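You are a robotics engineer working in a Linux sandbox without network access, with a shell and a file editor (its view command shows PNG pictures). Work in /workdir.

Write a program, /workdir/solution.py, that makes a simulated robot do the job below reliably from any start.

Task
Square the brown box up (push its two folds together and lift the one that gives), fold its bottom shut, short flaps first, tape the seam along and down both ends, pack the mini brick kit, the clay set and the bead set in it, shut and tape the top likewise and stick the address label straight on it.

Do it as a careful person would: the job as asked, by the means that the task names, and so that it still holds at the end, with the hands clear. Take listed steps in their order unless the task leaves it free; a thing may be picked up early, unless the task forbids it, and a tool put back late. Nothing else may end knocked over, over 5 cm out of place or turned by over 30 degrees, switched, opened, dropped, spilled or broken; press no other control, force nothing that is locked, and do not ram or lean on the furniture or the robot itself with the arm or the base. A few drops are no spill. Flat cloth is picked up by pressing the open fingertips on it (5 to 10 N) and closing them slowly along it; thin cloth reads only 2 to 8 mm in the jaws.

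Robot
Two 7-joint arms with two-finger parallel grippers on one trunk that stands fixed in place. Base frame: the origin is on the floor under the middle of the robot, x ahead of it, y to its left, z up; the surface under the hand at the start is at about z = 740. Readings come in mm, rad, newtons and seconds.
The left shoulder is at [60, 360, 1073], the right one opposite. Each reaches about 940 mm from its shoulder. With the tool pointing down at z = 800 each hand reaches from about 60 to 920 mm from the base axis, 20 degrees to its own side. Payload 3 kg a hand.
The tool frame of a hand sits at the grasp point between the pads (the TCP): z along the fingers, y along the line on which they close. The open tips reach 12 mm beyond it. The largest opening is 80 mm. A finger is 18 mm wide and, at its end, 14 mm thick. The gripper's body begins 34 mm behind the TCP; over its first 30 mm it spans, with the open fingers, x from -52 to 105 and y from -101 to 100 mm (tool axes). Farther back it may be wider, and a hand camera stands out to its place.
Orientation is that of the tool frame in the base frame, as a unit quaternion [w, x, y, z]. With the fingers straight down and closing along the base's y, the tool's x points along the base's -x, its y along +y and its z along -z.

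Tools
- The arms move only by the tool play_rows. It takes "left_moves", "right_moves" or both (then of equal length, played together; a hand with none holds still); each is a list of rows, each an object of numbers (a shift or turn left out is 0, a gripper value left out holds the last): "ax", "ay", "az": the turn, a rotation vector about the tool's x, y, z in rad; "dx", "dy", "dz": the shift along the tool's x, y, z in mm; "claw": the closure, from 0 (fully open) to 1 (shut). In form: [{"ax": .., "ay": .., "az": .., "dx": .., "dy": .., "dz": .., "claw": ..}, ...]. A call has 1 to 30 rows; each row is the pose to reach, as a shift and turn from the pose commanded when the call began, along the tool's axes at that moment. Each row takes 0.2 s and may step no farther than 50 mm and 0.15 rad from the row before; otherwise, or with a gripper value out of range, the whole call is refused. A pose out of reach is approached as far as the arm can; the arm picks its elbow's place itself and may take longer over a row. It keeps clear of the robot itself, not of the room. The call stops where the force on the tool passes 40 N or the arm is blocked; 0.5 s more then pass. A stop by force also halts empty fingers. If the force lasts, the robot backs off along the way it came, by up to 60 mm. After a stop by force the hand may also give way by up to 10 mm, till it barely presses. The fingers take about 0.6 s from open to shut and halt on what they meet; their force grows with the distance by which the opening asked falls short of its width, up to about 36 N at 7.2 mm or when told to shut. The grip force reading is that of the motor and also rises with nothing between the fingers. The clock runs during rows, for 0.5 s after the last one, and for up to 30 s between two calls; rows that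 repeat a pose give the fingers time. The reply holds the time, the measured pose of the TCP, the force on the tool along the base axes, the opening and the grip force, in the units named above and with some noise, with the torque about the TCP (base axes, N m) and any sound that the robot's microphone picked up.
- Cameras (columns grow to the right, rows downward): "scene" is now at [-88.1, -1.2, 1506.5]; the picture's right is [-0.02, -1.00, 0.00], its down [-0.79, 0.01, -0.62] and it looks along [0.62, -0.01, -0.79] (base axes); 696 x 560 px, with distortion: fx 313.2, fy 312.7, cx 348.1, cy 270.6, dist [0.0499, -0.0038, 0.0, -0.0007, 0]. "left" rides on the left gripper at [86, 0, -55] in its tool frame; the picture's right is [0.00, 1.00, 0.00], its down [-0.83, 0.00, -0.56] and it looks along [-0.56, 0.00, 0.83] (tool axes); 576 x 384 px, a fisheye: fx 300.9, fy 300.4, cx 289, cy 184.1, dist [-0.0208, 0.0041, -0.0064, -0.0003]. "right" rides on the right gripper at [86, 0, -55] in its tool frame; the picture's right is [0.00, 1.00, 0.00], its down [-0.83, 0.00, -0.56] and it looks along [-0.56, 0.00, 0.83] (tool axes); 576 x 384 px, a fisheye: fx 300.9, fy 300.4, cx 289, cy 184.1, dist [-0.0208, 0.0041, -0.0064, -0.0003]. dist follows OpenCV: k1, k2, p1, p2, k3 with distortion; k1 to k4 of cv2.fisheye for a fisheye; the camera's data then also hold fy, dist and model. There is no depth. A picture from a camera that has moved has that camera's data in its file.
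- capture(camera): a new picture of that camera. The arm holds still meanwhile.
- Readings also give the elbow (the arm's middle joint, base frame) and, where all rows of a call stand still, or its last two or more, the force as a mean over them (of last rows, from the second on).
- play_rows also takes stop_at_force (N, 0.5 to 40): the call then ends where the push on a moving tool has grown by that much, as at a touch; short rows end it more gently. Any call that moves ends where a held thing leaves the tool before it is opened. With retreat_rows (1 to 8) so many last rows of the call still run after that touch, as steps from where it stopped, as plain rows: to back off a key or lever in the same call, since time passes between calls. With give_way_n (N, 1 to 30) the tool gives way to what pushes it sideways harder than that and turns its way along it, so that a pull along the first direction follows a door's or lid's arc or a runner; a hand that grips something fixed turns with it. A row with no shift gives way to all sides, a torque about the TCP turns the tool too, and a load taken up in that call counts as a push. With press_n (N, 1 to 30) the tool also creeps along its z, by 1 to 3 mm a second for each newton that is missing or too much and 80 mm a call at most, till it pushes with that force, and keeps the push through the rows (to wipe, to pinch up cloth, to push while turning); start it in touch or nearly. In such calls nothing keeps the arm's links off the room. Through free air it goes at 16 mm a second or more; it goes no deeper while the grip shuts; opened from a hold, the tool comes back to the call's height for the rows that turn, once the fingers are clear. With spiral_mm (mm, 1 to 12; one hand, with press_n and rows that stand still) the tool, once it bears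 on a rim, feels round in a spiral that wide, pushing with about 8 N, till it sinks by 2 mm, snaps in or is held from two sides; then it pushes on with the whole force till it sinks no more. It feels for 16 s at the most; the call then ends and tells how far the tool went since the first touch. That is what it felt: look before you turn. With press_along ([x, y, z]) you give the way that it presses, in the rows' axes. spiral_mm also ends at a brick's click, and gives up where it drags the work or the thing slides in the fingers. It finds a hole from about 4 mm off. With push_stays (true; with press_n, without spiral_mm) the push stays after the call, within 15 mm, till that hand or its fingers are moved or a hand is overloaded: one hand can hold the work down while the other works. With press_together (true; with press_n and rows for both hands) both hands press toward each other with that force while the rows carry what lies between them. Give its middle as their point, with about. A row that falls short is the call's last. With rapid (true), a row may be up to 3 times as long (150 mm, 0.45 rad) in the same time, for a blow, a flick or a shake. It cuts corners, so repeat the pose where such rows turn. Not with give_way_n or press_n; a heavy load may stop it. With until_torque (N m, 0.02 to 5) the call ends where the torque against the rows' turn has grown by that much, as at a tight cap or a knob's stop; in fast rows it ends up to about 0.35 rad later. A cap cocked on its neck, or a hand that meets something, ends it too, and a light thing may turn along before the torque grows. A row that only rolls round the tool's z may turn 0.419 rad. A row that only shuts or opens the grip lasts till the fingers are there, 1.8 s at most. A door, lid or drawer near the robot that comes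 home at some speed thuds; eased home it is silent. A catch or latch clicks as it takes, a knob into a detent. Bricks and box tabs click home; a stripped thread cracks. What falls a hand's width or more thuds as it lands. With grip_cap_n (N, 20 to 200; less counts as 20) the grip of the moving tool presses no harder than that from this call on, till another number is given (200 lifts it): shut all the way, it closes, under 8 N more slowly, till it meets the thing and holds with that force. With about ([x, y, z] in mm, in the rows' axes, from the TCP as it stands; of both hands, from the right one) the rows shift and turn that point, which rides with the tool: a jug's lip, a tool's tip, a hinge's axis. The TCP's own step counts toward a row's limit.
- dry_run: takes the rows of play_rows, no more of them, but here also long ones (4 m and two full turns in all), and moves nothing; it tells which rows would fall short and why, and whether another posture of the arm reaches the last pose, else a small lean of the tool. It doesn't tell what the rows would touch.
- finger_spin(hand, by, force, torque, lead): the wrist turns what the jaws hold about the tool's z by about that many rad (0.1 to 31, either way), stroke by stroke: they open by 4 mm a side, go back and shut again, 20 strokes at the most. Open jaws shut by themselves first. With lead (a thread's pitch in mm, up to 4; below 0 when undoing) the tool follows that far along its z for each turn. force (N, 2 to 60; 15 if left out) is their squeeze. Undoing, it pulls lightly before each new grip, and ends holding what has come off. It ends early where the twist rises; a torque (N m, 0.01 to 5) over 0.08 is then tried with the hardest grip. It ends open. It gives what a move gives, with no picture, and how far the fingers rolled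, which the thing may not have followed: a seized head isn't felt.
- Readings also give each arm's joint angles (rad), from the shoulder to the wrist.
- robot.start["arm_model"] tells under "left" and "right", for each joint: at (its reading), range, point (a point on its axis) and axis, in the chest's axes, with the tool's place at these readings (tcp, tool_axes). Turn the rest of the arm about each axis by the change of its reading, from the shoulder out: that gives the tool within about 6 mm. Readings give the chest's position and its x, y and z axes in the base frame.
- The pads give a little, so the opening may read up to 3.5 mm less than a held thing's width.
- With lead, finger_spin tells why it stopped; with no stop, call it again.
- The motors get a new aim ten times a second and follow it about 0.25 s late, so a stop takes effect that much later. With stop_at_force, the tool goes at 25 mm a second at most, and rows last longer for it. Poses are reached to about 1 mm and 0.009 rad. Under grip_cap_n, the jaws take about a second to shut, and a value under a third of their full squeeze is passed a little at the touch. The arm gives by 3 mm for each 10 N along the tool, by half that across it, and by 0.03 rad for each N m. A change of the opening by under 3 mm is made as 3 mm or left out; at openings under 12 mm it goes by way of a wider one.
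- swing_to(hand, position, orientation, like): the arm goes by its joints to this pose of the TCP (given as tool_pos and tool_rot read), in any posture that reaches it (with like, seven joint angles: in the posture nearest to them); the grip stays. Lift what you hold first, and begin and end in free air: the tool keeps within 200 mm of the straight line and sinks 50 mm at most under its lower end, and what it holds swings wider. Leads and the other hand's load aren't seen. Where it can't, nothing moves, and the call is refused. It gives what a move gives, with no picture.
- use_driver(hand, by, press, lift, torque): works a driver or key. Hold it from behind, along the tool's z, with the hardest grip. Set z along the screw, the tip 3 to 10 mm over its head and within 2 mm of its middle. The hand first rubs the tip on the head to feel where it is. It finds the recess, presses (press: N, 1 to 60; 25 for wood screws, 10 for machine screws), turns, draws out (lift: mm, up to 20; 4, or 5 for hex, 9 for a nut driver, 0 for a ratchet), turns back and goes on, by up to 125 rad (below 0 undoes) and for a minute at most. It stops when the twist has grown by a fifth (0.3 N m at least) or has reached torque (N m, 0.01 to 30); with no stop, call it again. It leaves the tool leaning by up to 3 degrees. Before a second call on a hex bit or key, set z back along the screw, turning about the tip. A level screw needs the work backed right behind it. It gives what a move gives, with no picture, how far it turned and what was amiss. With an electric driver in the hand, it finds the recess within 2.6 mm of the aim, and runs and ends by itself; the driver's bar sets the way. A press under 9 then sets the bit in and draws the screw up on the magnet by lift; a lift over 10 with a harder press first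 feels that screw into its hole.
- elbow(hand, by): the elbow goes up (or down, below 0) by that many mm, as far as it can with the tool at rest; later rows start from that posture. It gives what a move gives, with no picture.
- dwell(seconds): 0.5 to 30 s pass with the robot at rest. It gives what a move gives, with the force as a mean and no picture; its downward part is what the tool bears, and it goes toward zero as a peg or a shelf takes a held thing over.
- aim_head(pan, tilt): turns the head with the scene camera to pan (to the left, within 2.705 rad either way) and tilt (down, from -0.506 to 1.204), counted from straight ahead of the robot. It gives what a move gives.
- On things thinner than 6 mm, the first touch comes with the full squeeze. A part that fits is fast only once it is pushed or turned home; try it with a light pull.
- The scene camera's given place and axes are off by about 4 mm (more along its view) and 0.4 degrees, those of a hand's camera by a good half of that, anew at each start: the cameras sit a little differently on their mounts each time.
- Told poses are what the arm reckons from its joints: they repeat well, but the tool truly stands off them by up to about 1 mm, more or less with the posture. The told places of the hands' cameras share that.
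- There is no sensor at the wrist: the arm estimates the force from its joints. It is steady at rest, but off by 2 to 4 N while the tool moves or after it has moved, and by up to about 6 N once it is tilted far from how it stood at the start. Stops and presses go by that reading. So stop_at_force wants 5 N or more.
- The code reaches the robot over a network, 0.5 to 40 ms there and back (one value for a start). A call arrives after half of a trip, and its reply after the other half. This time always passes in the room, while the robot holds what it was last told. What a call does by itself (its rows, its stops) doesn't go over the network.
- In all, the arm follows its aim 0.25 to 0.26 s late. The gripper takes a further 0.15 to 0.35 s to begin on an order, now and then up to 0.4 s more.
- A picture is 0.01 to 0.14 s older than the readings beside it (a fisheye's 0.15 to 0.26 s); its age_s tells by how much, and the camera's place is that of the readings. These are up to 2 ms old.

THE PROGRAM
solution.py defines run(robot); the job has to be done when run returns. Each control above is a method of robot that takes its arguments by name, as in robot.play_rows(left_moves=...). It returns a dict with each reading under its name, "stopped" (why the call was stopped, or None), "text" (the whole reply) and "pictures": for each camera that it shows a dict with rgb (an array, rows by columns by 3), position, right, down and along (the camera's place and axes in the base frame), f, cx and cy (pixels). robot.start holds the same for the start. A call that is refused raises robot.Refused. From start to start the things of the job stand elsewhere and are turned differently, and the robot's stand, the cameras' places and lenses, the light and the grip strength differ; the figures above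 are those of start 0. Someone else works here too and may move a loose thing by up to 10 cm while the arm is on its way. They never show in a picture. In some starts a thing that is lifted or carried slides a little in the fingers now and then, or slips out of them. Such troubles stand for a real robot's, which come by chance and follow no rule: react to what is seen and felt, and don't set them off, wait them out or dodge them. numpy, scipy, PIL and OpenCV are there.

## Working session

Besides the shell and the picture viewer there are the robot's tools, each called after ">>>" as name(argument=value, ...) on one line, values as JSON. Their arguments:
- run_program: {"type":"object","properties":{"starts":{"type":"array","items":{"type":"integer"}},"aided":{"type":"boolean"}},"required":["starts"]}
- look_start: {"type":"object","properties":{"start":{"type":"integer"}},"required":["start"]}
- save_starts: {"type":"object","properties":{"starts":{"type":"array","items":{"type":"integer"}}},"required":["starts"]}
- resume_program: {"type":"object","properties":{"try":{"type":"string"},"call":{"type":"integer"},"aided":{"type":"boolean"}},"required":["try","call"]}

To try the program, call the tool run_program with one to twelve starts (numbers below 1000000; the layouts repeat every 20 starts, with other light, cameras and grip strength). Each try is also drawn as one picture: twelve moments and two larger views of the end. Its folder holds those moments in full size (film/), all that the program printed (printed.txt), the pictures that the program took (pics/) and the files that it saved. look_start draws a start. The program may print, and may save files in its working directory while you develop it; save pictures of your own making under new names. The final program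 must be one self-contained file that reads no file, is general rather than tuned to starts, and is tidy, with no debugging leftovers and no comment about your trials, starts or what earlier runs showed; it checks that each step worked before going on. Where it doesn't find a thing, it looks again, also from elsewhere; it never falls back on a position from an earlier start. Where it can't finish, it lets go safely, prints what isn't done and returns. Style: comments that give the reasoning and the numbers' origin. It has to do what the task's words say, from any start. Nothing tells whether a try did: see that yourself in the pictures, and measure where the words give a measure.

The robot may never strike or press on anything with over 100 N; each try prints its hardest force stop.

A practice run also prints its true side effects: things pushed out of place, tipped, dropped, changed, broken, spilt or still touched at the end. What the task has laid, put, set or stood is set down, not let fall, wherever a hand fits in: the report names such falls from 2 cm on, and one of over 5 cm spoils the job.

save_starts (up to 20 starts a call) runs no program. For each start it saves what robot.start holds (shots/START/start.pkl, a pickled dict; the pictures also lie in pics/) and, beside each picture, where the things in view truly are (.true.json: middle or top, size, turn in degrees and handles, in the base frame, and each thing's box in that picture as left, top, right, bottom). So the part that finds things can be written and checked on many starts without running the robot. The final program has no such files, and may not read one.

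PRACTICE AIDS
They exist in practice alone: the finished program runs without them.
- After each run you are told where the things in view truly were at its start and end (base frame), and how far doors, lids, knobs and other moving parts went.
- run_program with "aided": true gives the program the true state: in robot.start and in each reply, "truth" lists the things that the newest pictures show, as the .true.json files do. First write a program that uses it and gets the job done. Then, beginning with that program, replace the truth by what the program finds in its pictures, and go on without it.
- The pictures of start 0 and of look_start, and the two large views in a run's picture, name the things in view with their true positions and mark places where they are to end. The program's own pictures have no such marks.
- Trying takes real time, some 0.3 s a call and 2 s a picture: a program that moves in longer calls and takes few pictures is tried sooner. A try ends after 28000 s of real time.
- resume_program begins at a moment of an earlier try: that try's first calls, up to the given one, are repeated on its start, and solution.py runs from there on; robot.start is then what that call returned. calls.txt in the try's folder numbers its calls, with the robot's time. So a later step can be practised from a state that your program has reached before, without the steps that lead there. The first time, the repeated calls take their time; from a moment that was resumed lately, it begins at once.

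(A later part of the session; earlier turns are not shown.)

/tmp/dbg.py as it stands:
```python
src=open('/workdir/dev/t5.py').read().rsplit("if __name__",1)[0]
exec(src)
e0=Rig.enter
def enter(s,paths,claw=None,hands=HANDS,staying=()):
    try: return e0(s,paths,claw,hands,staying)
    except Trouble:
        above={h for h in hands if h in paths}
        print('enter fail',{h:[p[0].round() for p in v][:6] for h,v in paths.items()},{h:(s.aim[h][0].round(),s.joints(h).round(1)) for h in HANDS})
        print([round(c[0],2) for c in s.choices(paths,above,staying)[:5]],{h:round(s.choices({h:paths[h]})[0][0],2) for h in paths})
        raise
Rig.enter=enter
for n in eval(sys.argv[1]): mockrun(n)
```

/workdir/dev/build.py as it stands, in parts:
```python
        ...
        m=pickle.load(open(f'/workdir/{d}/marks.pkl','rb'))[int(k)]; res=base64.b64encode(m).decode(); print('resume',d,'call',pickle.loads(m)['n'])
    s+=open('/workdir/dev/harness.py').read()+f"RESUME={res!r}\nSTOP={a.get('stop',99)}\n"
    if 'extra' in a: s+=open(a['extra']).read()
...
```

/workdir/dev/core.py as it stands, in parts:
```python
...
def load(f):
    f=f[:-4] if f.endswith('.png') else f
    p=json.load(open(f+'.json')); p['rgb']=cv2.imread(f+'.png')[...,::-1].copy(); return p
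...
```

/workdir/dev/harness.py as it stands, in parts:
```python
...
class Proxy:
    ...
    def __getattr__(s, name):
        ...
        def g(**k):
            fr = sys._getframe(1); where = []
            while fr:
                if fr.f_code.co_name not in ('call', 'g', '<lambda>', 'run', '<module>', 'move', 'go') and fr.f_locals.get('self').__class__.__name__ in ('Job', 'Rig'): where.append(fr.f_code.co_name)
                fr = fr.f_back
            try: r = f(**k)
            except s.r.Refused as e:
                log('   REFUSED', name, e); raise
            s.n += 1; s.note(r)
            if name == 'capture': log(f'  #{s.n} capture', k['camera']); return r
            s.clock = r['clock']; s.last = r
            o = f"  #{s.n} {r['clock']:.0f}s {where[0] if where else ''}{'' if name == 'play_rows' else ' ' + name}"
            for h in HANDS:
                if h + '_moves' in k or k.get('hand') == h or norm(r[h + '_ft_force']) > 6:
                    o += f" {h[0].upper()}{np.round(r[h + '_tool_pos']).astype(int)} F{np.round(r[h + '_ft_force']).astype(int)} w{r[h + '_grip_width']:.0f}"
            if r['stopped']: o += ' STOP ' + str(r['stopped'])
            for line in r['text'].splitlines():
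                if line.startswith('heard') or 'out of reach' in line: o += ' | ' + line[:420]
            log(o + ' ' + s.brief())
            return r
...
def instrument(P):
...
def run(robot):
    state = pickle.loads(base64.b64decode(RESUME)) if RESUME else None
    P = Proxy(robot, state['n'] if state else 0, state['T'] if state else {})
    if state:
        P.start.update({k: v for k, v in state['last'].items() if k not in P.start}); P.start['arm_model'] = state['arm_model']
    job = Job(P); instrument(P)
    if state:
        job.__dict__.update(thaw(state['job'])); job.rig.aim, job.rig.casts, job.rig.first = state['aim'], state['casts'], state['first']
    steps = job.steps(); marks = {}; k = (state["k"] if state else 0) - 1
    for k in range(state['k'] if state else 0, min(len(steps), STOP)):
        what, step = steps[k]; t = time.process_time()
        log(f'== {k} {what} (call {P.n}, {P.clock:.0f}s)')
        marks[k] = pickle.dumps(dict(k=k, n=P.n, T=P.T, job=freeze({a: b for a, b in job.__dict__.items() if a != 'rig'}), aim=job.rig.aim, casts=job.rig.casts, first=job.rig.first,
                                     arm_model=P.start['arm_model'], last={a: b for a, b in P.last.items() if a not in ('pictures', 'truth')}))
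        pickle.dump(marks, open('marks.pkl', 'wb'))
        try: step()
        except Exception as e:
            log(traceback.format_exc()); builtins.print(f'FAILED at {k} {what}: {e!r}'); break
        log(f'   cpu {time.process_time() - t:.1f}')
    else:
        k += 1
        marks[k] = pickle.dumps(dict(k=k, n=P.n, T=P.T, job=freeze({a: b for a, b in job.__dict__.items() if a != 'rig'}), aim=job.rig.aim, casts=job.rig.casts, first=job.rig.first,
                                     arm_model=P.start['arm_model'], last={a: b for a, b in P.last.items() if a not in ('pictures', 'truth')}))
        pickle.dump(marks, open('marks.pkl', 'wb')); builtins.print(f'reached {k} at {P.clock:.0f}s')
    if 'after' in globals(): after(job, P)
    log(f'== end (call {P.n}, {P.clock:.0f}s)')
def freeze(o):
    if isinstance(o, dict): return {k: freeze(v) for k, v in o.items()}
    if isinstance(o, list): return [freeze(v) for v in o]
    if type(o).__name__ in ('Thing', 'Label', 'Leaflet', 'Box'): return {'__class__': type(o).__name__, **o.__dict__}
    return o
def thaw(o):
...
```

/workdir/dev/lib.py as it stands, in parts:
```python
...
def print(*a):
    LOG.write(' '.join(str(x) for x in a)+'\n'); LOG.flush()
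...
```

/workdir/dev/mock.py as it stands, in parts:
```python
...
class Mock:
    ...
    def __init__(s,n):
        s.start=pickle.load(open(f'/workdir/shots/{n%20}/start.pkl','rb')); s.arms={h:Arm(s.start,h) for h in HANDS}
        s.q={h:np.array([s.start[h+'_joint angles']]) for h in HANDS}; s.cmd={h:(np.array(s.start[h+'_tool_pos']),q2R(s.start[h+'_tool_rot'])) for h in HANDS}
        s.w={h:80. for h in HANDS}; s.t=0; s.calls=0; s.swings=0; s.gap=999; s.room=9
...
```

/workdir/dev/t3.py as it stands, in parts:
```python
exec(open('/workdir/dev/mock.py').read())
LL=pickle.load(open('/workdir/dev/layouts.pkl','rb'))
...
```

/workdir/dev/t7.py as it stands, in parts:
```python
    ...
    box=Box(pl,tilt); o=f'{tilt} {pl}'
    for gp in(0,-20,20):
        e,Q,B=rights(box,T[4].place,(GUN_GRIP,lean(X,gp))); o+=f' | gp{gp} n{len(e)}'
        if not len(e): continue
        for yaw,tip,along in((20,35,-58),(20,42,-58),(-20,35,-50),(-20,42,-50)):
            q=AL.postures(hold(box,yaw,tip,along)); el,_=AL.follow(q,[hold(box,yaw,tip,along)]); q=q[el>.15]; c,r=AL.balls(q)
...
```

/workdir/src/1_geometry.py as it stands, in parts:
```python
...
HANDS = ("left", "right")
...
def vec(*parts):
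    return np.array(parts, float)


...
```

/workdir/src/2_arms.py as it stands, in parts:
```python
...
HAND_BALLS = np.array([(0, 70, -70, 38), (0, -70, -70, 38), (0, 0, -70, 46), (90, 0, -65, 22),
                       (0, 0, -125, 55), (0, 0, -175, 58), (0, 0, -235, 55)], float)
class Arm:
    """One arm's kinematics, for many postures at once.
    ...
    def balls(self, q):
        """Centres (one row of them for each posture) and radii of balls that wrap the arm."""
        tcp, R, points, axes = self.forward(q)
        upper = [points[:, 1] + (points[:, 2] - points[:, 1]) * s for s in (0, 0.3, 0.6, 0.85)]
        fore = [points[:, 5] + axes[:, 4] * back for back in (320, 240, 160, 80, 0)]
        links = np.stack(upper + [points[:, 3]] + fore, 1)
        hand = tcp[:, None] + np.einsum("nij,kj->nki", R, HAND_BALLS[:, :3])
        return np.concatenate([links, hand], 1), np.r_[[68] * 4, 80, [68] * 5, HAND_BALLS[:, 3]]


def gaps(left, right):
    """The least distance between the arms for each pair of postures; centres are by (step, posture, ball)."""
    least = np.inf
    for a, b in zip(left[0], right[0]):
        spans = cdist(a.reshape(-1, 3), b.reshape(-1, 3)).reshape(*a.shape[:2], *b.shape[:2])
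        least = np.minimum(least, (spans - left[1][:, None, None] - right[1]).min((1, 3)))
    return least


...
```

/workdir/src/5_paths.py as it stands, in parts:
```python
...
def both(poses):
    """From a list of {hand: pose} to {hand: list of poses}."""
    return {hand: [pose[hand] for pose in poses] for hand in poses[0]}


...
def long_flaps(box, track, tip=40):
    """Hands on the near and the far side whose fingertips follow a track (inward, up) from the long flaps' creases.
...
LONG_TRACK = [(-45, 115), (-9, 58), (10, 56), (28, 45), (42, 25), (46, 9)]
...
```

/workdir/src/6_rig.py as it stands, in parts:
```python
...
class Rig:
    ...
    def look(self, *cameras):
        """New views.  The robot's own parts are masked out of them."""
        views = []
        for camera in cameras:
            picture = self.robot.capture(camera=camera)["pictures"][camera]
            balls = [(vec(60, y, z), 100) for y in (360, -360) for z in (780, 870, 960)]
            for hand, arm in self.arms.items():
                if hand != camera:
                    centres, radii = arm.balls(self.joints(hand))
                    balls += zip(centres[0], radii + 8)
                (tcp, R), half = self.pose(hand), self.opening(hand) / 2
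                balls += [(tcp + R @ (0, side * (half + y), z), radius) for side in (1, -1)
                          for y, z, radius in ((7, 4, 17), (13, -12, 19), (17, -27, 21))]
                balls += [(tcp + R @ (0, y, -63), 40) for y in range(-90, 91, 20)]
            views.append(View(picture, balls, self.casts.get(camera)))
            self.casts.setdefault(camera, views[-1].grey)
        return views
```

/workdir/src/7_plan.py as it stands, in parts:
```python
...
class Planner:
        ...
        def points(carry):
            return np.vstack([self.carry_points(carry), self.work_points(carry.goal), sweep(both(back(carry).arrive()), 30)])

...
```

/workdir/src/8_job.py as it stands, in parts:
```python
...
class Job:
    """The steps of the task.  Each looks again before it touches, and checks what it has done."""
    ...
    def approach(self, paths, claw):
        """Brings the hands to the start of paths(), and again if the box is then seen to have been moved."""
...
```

```bash
cd /workdir; python - <<'E'
p='dev/harness.py'; s=open(p).read()
s=s.replace("""            if r['stopped']: o +=""","""            (cl, rl), (cr, rr) = (s.arms[h].balls(np.array([r[h + '_joint angles']])) for h in HANDS); d = cdist(cl[0], cr[0]) - rl[:, None] - rr
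            bad = r['stopped'] or 'out of reach' in r['text']
            if d.min() < 40 or bad: o += f" gap{d.min():.0f}{tuple(int(x) for x in np.unravel_index(d.argmin(), d.shape))}"
            if bad or name == 'swing_to': o += ''.join(f" q{h[0]}{np.array(r[h + '_joint angles'])}" for h in HANDS if bad or h == k['hand'])
            if r['stopped']: o +=""")
s=s.replace("job = Job(P); instrument(P)","job = Job(P); P.arms = job.rig.arms; instrument(P)")
open(p,'w').write(s)
E
cat > dev/replay.py <<'E'
"""Mock robot set to a checkpoint: J, M = at('025_start7', 6)"""
exec(open('/workdir/dev/mock.py').read())
H=open('/workdir/dev/harness.py').read(); exec(H[H.index('def freeze'):])
def at(run,k):
    s=pickle.loads(pickle.load(open(f'/workdir/runs/{run}/marks.pkl','rb'))[k]); M=Mock(int(run.split('start')[1]))
    M.start=dict(s['last'],arm_model=s['arm_model']); M.arms={h:Arm(M.start,h) for h in HANDS}; M.q={h:np.array([s['last'][h+'_joint angles']]) for h in HANDS}; M.cmd=dict(s['aim'])
    J=Job(M); J.__dict__.update(thaw(s['job'])); J.rig.aim,J.rig.first=dict(s['aim']),s['first']; J.see_box=lambda *a,**k:0
    return J,M
def gap(M):
    (cl,rl),(cr,rr)=(M.arms[h].balls(M.q[h]) for h in HANDS); d=cdist(cl[0],cr[0])-rl[:,None]-rr; i,j=np.unravel_index(d.argmin(),d.shape); return round(d.min()),int(i),int(j),cl[0][i].round(),cr[0][j].round()
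E
cat > /tmp/a.py <<'E'
exec(open('/workdir/dev/replay.py').read())
J,M=at('025_start7',6)
J.approach(lambda: both(long_flaps(J.box, LONG_TRACK)), 0.7); print(M.q,gap(M))
for h in HANDS: print(M.arms[h].balls(M.q[h])[0][0].round())
E
python /tmp/a.py; ls runs/025_start7/film | tail -3
```

```text
{'left': array([[-0.3, -0.6,  1.6,  2.3,  0.2,  0.4,  0.8]]), 'right': array([[-0.8,  0.4,  0.9,  1.8,  0.1,  1.7, -2.6]])} (83, 11, 0, array([ 202., -239., 1099.]), array([  60., -360., 1073.]))
[[  60.  360. 1073.]
 [   6.  341. 1149.]
 [ -47.  322. 1225.]
 [ -92.  307. 1288.]
 [ -92.  219. 1325.]
 [ -69.  118. 1340.]
 [ -19.   73. 1296.]
 [  31.   28. 1253.]
 [  81.  -17. 1210.]
 [ 130.  -63. 1167.]
 [ 255. -109. 1099.]
 [ 202. -239. 1099.]
 [ 229. -174. 1099.]
 [ 168. -149. 1037.]
 [ 196. -160. 1141.]
 [ 166. -148. 1179.]
 [ 130. -134. 1225.]]
[[  60. -360. 1073.]
 [  84. -385. 1161.]
 [ 107. -411. 1249.]
 [ 127. -432. 1323.]
 [ 219. -432. 1349.]
 [ 875. -306. 1113.]
 [ 805. -322. 1148.]
 [ 735. -339. 1183.]
 [ 665. -355. 1217.]
 [ 594. -372. 1252.]
 [ 557. -382. 1099.]
 [ 610. -252. 1099.]
 [ 583. -317. 1099.]
 [ 644. -342. 1037.]
 [ 616. -331. 1141.]
 [ 646. -343. 1179.]
 [ 682. -357. 1225.]]
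09_100s.png
10_114s.png
11_117s.png
```

View /workdir/runs/025_start7/film.png

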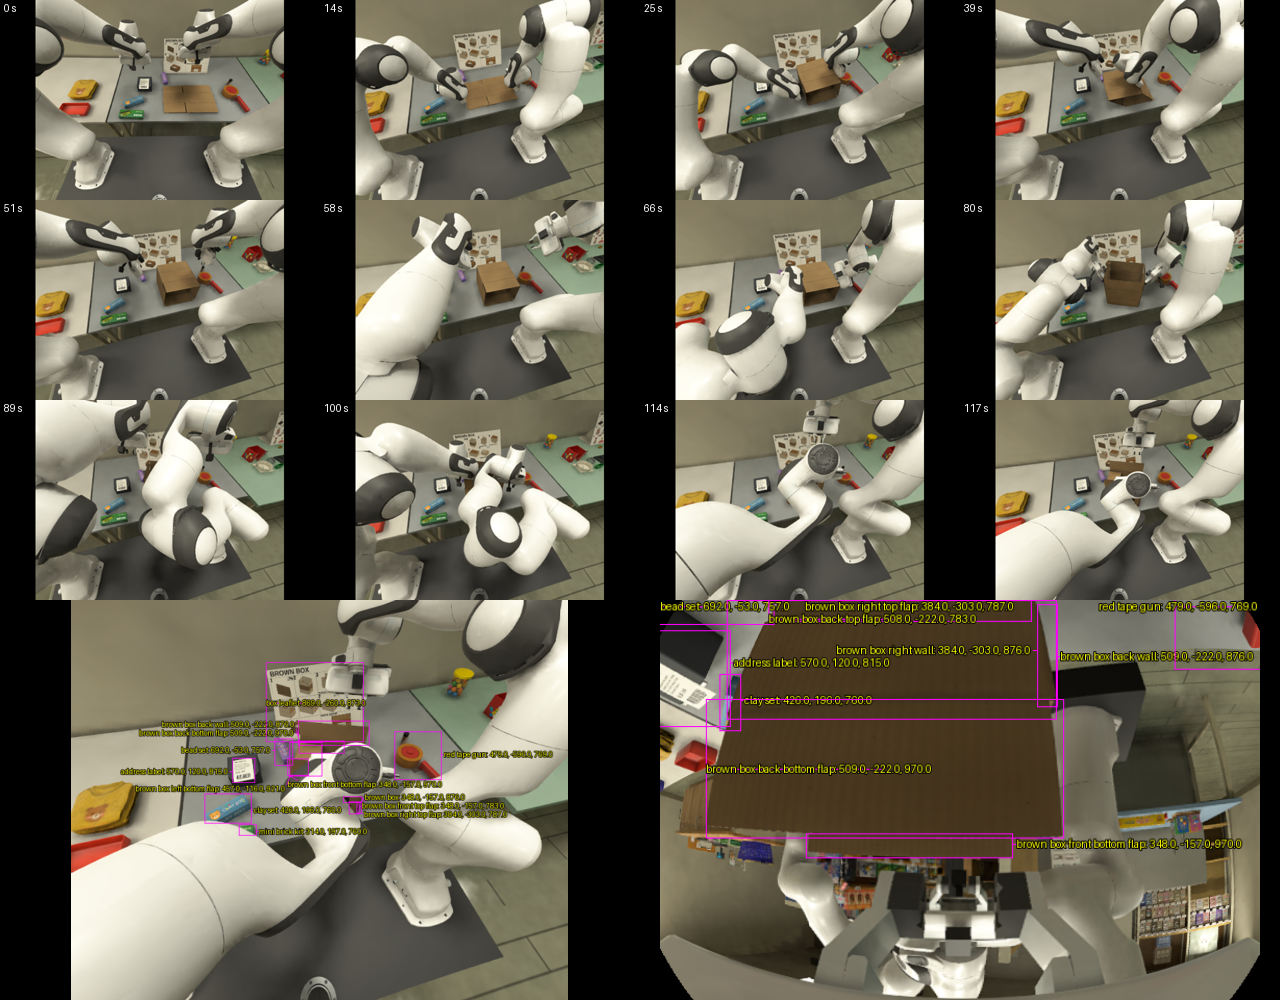

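```bash
cd /workdir; cat > /tmp/a.py <<'E'
exec(open('/workdir/dev/mock.py').read())
np.set_printoptions(precision=2)
for n in (0,7,2):
  M=Mock(n)
  for h in HANDS:
    a=M.arms[h]; 
    if n==0: print(h,a.points.round(),a.axes.round(2),a.zero,a.tcp.round())
    print(n,h,(a.points[3]-a.points[5])@a.axes[4],a.axes[0])
E
python /tmp/a.py
```

```text
left [[  60.  360. 1073.]
 [  60.  360. 1073.]
 [ 122.  338. 1382.]
 [ 195.  304. 1365.]
 [ 516.  151. 1197.]
 [ 516.  151. 1197.]
 [ 595.  113. 1090.]] [[ 0.    0.   -1.  ]
 [ 0.33  0.94  0.  ]
 [-0.2   0.07 -0.98]
 [ 0.42  0.91 -0.02]
 [-0.72  0.35  0.61]
 [ 0.43  0.9  -0.  ]
 [-0.    0.    1.  ]] [ 0.34  0.21  0.1   2.02 -0.02  0.92  0.45] [595. 113. 990.]
0 left 383.9471754095095 [ 0.  0. -1.]
right [[  60. -360. 1073.]
 [  60. -360. 1073.]
 [ -45. -379. 1370.]
 [  29. -355. 1398.]
 [ 382. -253. 1260.]
 [ 382. -253. 1260.]
 [ 467. -230. 1154.]] [[ 0.    0.    1.  ]
 [-0.18  0.98  0.  ]
 [-0.33 -0.06  0.94]
 [-0.29  0.96 -0.04]
 [ 0.81  0.23 -0.54]
 [-0.27  0.96  0.  ]
 [-0.    0.   -1.  ]] [ 0.18 -0.35  0.12  2.48  0.05  1.    0.27] [ 467. -230. 1054.]
0 right -383.99677784525727 [0. 0. 1.]
7 left 384.03626075751873 [ 0.  0. -1.]
7 right -383.97170872689946 [0. 0. 1.]
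2 left 383.98824076888195 [ 0.  0. -1.]
2 right -383.9810578693036 [0. 0. 1.]
```

```bash
cd /workdir; python - <<'E'
p='/workdir/src/2_arms.py'; s=open(p).read()
a=s.index('        upper = [points'); b=s.index('def gaps(')
s=s[:a]+'''        shoulder, elbow, wrist = points[:, 1], points[:, 3], points[:, 5]
        back = axes[:, 4] * np.sign(((elbow - wrist) * axes[:, 4]).sum(1, keepdims=True))
        links = [shoulder - Z * 110, shoulder - Z * 220, wrist + back * 300, wrist + back * 210]
        links += [shoulder + (points[:, 2] - shoulder) * share for share in (0.35, 0.7)]
        for side in (1, -1):  # the joints' housings stand out along their axes
            links += [shoulder + side * 60 * axes[:, 1], elbow + side * 58 * axes[:, 3],
                      wrist + side * 35 * axes[:, 5], wrist + back * 105 + side * 35 * axes[:, 5]]
        hand = tcp[:, None] + np.einsum("nij,kj->nki", R, HAND_BALLS[:, :3])
        return np.concatenate([np.stack(links, 1), hand], 1), np.r_[[63] * len(links), HAND_BALLS[:, 3]]


'''+s[b:]
open(p,'w').write(s)
p='/workdir/src/6_rig.py'; s=open(p).read()
s=s.replace("balls = [(vec(60, y, z), 100) for y in (360, -360) for z in (780, 870, 960)]","balls = [(vec(60, y, 780), 110) for y in (360, -360)]  # the arms' feet")
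s=s.replace("balls += zip(centres[0], radii + 8)","balls += zip(centres[0], radii + 14)")
open(p,'w').write(s)
p='/workdir/dev/t7.py'; s=open(p).read()
s=s.replace("((20,35,-58),(20,42,-58),(-20,35,-50),(-20,42,-50))","((20,30,-58),(20,38,-58),(-20,30,-52),(-20,38,-52))").replace("for gp in(0,-20,20)","for gp in(0,20)")
open(p,'w').write(s)
E
cat > /tmp/a.py <<'E'
exec(open('/workdir/dev/replay.py').read())
J,M=at('025_start7',6)
M.q={'left': np.array([[-0.3, -0.6,  1.6,  2.3,  0.2,  0.4,  0.8]]), 'right': np.array([[-0.8,  0.4,  0.9,  1.8,  0.1,  1.7, -2.6]])}
P=long_flaps(J.box,LONG_TRACK)[0]
for h in HANDS:
    for _ in range(9): M.q[h],_=M.arms[h].approach(M.q[h],P[h])
print(gap(M))
E
export OMP_NUM_THREADS=1; python /tmp/a.py; python dev/t7.py > /tmp/a.txt & V=1 python /tmp/dbg.py "[7,0]"; wait; cat /tmp/a.txt
```

```text
(29, 15, 6, array([ 202., -239., 1099.]), array([ 103., -318., 1073.]))
 7 [ 430 -190   68] gap7=13 ['hand_over:349'] row 0 balls [20, 7] L[ 372. -227. 1130.] [-0.7 -1.1  1.5  1.9  0.9  0.8 -0.1] R[ 459. -266.  932.] [ 0.   0.2  0.   2.2  0.3  1.4 -2.8]
 [ 480 -200   90] gap16=21 ['approach:233', 'bring_near:283'] row 0 balls [20, 9] L[ 393. -200. 1130.] [-1.9 -0.3  2.9  1.5  0.1  1.3 -0.6] R[ 500. -440. 1130.] [-1.4 -0.3  1.1  2.   0.2  1.6 -0.4]
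 lim16=0.00 [ 430 -190   68] lim17=0.02 brL clL beR gap22=28 ['fold_top_long_flaps:338'] row 3 balls [15, 6] L[ 208. -165. 1017.] [ 0.2 -0.1  1.1  2.3 -0.5  0.7  1.3] R[ 458. -266.  853.] [-1.3  1.   1.4  2.4 -0.8  1.2 -2. ]
 lim22=0.05 gap23=27 ['hand_over:353'] row 0 balls [14, 15] L[ 410. -238.  860.] [-1.  -1.2  2.1  1.9  1.7  0.4 -0.7] R[ 458. -266.  853.] [-1.3  1.   1.4  2.4 -0.8  1.2 -2. ]
 | sim 523s swings 23 cpu 19
 0 [ 430 -190   68] gap7=13 ['hand_over:349'] row 0 balls [20, 7] L[ 372. -227. 1130.] [-0.7 -1.1  1.5  1.9  0.9  0.8 -0.1] R[ 459. -266.  932.] [ 0.   0.2  0.   2.2  0.3  1.4 -2.8]
 [ 460 -200   90] gap16=23 ['approach:233', 'bring_near:283'] row 0 balls [20, 9] L[ 373. -200. 1130.] [-1.8 -0.3  2.9  1.6  0.1  1.3 -0.6] R[ 500. -440. 1130.] [-1.4 -0.3  1.1  2.   0.2  1.6 -0.4]
 lim16=0.00 [ 430 -190   68] lim17=0.02 brL clL(room -1) beR gap22=28 ['fold_top_long_flaps:338'] row 3 balls [15, 6] L[ 208. -165. 1017.] [ 0.  -0.1  1.3  2.3 -0.4  0.6  1.3] R[ 458. -266.  853.] [-1.3  1.   1.4  2.4 -0.8  1.2 -2. ]
 gap23=27 ['hand_over:353'] row 0 balls [14, 15] L[ 410. -238.  860.] [-1.  -1.2  2.1  1.9  1.7  0.4 -0.7] R[ 458. -266.  853.] [-1.3  1.   1.4  2.4 -0.8  1.2 -2. ]
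 | sim 525s swings 25 cpu 18
180 (415, -190, 68) | gp0 n39 40/0 56/10 49/12 55/15 | gp20 n36 57/7 60/16 58/16 66/16
180 (430, -130, 68) | gp0 n41 34/0 57/5 49/14 55/16 | gp20 n37 38/0 59/9 58/16 66/16
180 (460, -190, 68) | gp0 n35 -7/0 17/0 49/4 55/11 | gp20 n38 9/0 29/0 58/8 66/18
180 (460, -190, 55) | gp0 n42 59/4 82/8 49/16 55/20 | gp20 n32 60/6 82/15 58/19 66/19
180 (430, -250, 75) | gp0 n33 5/0 17/0 38/0 55/9 | gp20 n32 29/0 41/0 58/16 66/17
0 (415, -190, 68) | gp0 n37 68/22 60/32 49/22 55/31 | gp20 n38 74/26 66/30 58/25 66/25
0 (430, -130, 68) | gp0 n48 62/8 86/17 49/17 55/23 | gp20 n39 74/17 93/19 58/18 66/21
0 (460, -190, 68) | gp0 n38 25/0 52/6 49/12 55/17 | gp20 n38 65/19 87/24 58/19 66/19
0 (460, -190, 55) | gp0 n46 68/13 86/18 49/20 55/27 | gp20 n37 74/20 93/20 58/20 66/23
0 (430, -250, 75) | gp0 n35 42/0 46/1 49/17 55/30 | gp20 n34 64/17 63/14 58/24 66/25
```

```bash
cd /workdir; ls; ls dev; wc -l src/*; cat src/1_geometry.py src/2_arms.py
```

```text
dev
log.txt
m.png
m2.png
pics
runs
shots
solution.py
src
start0
base0.py
build.py
cal.py
col.py
core.py
crop.py
e1.py
e10.py
e11.py
e2.py
e3.py
e4.py
e5.py
e6.py
e7.py
e8.py
e9.py
harness.py
kin.py
kin2.py
lay.py
layouts.pkl
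lg.sh
lib.py
log.txt
maps.py
mk.sh
mock.py
mont.py
replay.py
show.sh
study.py
study2.py
study3.py
survey.py
t1.py
t2.py
t3.py
t4.py
t5.py
t6.py
t7.py
tools.py
x1.py
  116 src/1_geometry.py
  108 src/2_arms.py
  159 src/3_vision.py
  211 src/4_things.py
  223 src/5_paths.py
  176 src/6_rig.py
  142 src/7_plan.py
  469 src/8_job.py
 1604 total
"""Square, close, tape, pack and label a cardboard box with two arms.

Lengths are mm, angles degrees (joints rad), forces N, all in the base frame.  A pose is a pair
(position, rotation matrix).  A place is (x, y, yaw) on the table.
"""
import itertools
import math

import cv2
import numpy as np
from scipy.spatial.distance import cdist
from scipy.spatial.transform import Rotation

X, Y, Z = np.eye(3)
HANDS = ("left", "right")
TABLE = 740.0


class Trouble(Exception):
    """A step did not work and cannot be mended."""


# ---------------------------------------------------------------------------------- geometry
def vec(*parts):
    return np.array(parts, float)


def norm(v):
    return float(np.linalg.norm(v))


def unit(v):
    return np.asarray(v, float) / norm(v)


def cosd(angle):
    return math.cos(math.radians(angle))


def sind(angle):
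    return math.sin(math.radians(angle))


def wrap(angle, period=360):
    return (angle + period / 2) % period - period / 2


def heading(yaw):
    return vec(cosd(yaw), sind(yaw), 0)


def yaw_of(v):
    return math.degrees(math.atan2(v[1], v[0]))


def turn(axis, angle):
    return Rotation.from_rotvec(unit(axis) * math.radians(angle)).as_matrix()


def rotvec(R):
    return Rotation.from_matrix(R).as_rotvec()


def lean(toward, angle=0.0):
    """Fingers down, tipped by `angle` toward a level direction; the camera is on the other side."""
    z = toward * sind(angle) - Z * cosd(angle)
    x = -toward * cosd(angle) - Z * sind(angle)
    return np.column_stack([x, np.cross(z, x), z])


def put(point, R, spot):
    """The pose with orientation R in which `spot` (tool axes) is at `point`."""
    return point - R @ spot, R


def blend(a, b, share):
    return (a[0] + (b[0] - a[0]) * share,
            a[1] @ Rotation.from_rotvec(rotvec(a[1].T @ b[1]) * share).as_matrix())


def subdivide(paths, shift, swing):
    """Cuts the hands' paths into the same number of steps of at most `shift` mm and `swing` rad."""
    out = {hand: [path[0]] for hand, path in paths.items()}
    for ends in zip(*(zip(path, path[1:]) for path in paths.values())):
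        n = max(1, math.ceil(max(max(norm(b[0] - a[0]) / shift, norm(rotvec(a[1].T @ b[1])) / swing)
                                 for a, b in ends) - 1e-6))
        for hand, (a, b) in zip(paths, ends):
            out[hand] += [blend(a, b, (k + 1) / n) for k in range(n)]
    return out


def raised(pose, height):
    return vec(pose[0][0], pose[0][1], max(pose[0][2], height)), pose[1]


def shifted(pose, shift):
    return pose[0] + shift, pose[1]


def brick(xs, ys, zs):
    """The corners of an axis-parallel block."""
    return np.array(list(itertools.product(xs, ys, zs)), float)


def drum(x, y, radius, zs):
    """Corners that stand for an upright cylinder."""
    return np.array([(x + radius * cosd(a), y + radius * sind(a), z)
                     for a in range(0, 360, 15) for z in zs])


def placed(parts, place):
    """Parts given about a point on the table, moved to `place`."""
    R = turn(Z, place[2])
    return [part @ R.T + (place[0], place[1], TABLE) for part in parts]


# ---------------------------------------------------------------------------------- the arms
# Balls (x, y, z, radius; tool axes) that wrap the gripper's body, camera and wrist.
HAND_BALLS = np.array([(0, 70, -70, 38), (0, -70, -70, 38), (0, 0, -70, 46), (90, 0, -65, 22),
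                       (0, 0, -125, 55), (0, 0, -175, 58), (0, 0, -235, 55)], float)


class Arm:
    """One arm's kinematics, for many postures at once.

    The robot follows rows with the least joint motion, so where a path takes the joints depends on
    the posture it starts from.  Playing the path here first shows which postures stay off the limits.
    """

    def __init__(self, start, hand):
        model = start["arm_model"][hand]
        chest, origin = np.array(start["chest axes"]).T, np.array(start["chest position"])
        self.zero = np.array(model["at"])
        self.low, self.high = np.array(model["range"]).T
        self.points = np.array(model["point"]) @ chest.T + origin
        self.axes = np.array([unit(a) for a in model["axis"]]) @ chest.T
        self.tcp = chest @ model["tcp"] + origin
        self.tool = Rotation.from_matrix(chest @ np.array(model["tool_axes"]).T).as_matrix()
        self.cross = np.array([np.cross(np.eye(3), a) for a in self.axes])

    def forward(self, q):
        """TCP, tool axes, joint points and joint axes of the postures q."""
        angle = (q - self.zero)[..., None, None]
        turns = np.eye(3) + np.sin(angle) * self.cross + (1 - np.cos(angle)) * (self.cross @ self.cross)
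        R = turns[:, 0]
        points, axes = [np.broadcast_to(self.points[0], (len(q), 3))], [R @ self.axes[0]]
        for j in range(1, 7):
            points.append(points[-1] + R @ (self.points[j] - self.points[j - 1]))
            axes.append(R @ self.axes[j])
            R = R @ turns[:, j]
        tcp = points[-1] + R @ (self.tcp - self.points[6])
        return tcp, R @ self.tool, np.stack(points, 1), np.stack(axes, 1)

    def approach(self, q, pose, damping=1e-4):
        """One least-motion step toward a pose; also the miss (m or rad) before that step."""
        tcp, R, points, axes = self.forward(q)
        miss = np.c_[(pose[0] - tcp) / 1000, rotvec(pose[1] @ R.transpose(0, 2, 1))]
        jacobian_t = np.concatenate([np.cross(axes, tcp[:, None] - points) / 1000, axes], 2)
        gram = jacobian_t.transpose(0, 2, 1) @ jacobian_t + damping * np.eye(6)
        step = (jacobian_t @ np.linalg.solve(gram, miss[..., None]))[..., 0]
        step *= np.minimum(1, 0.5 / (np.abs(step).max(1, keepdims=True) + 1e-9))
        return np.clip(q + step, self.low, self.high), np.abs(miss).max(1)

    def postures(self, pose, tries=90):
        """A spread of the postures that reach a pose."""
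        q = self.low + (self.high - self.low) * np.random.default_rng(0).uniform(0.1, 0.9, (tries, 7))
        for k in range(28):
            q, miss = self.approach(q, pose, 1e-2 if k < 18 else 1e-5)
        return q[miss < 1e-3]

    def follow(self, q, poses):
        """Plays a path of short steps from the postures q.  Gives each one's ease and its postures along the way.

        Ease is the least distance (rad) to a joint limit; it is cut where joints race (near a
        singularity), where the elbow hangs low over the table and where the path is not reached.
        """
        ease, trail = np.full(len(q), 0.5), []
        for pose in poses:
            before = q
            for _ in range(2):
                q, miss = self.approach(q, pose)
            room = np.minimum(q - self.low, self.high - q)
            room[:, 3] = np.minimum(room[:, 3], q[:, 3] - 0.4)  # the arm is straight at 0.47
            ease = np.minimum.reduce([ease, room.min(1), 0.75 - 1.5 * np.abs(q - before).max(1),
                                      1 - 50 * miss, (self.forward(q)[2][:, 3, 2] - 1000) / 200])
            trail.append(q)
        return ease, np.array(trail)

    def balls(self, q):
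        """Centres (one row of them for each posture) and radii of balls that wrap the arm."""
        tcp, R, points, axes = self.forward(q)
        shoulder, elbow, wrist = points[:, 1], points[:, 3], points[:, 5]
        back = axes[:, 4] * np.sign(((elbow - wrist) * axes[:, 4]).sum(1, keepdims=True))
        links = [shoulder - Z * 110, shoulder - Z * 220, wrist + back * 300, wrist + back * 210]
        links += [shoulder + (points[:, 2] - shoulder) * share for share in (0.35, 0.7)]
        for side in (1, -1):  # the joints' housings stand out along their axes
            links += [shoulder + side * 60 * axes[:, 1], elbow + side * 58 * axes[:, 3],
                      wrist + side * 35 * axes[:, 5], wrist + back * 105 + side * 35 * axes[:, 5]]
        hand = tcp[:, None] + np.einsum("nij,kj->nki", R, HAND_BALLS[:, :3])
        return np.concatenate([np.stack(links, 1), hand], 1), np.r_[[63] * len(links), HAND_BALLS[:, 3]]


def gaps(left, right):
    """The least distance between the arms for each pair of postures; centres are by (step, posture, ball)."""
    least = np.inf
    for a, b in zip(left[0], right[0]):
        spans = cdist(a.reshape(-1, 3), b.reshape(-1, 3)).reshape(*a.shape[:2], *b.shape[:2])
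        least = np.minimum(least, (spans - left[1][:, None, None] - right[1]).min((1, 3)))
    return least


def hand_points(opening):
    """Points (tool axes) that cover the fingers, the gripper's body, its camera and the wrist."""
    inner = opening / 2
    ring = np.array([(cosd(a), sind(a), 0) for a in range(0, 360, 30)])
    return np.vstack([
        brick((-9, 9), (-inner - 14, -inner, inner, inner + 14), (12, -5)),
        brick((-10, 10), (-inner - 25, inner + 25), (-25,)),
        brick((-25, 25), np.linspace(-101, 101, 7), (-37, -70, -105)),
        brick((-52,), (-16, 16), (-45, -85)),
        brick((50, 75, 105), (-12, 12), (-50, -80)),
        ring * 70 - Z * 130, ring * 62 - Z * 200, ring * 62 - Z * 270])
```

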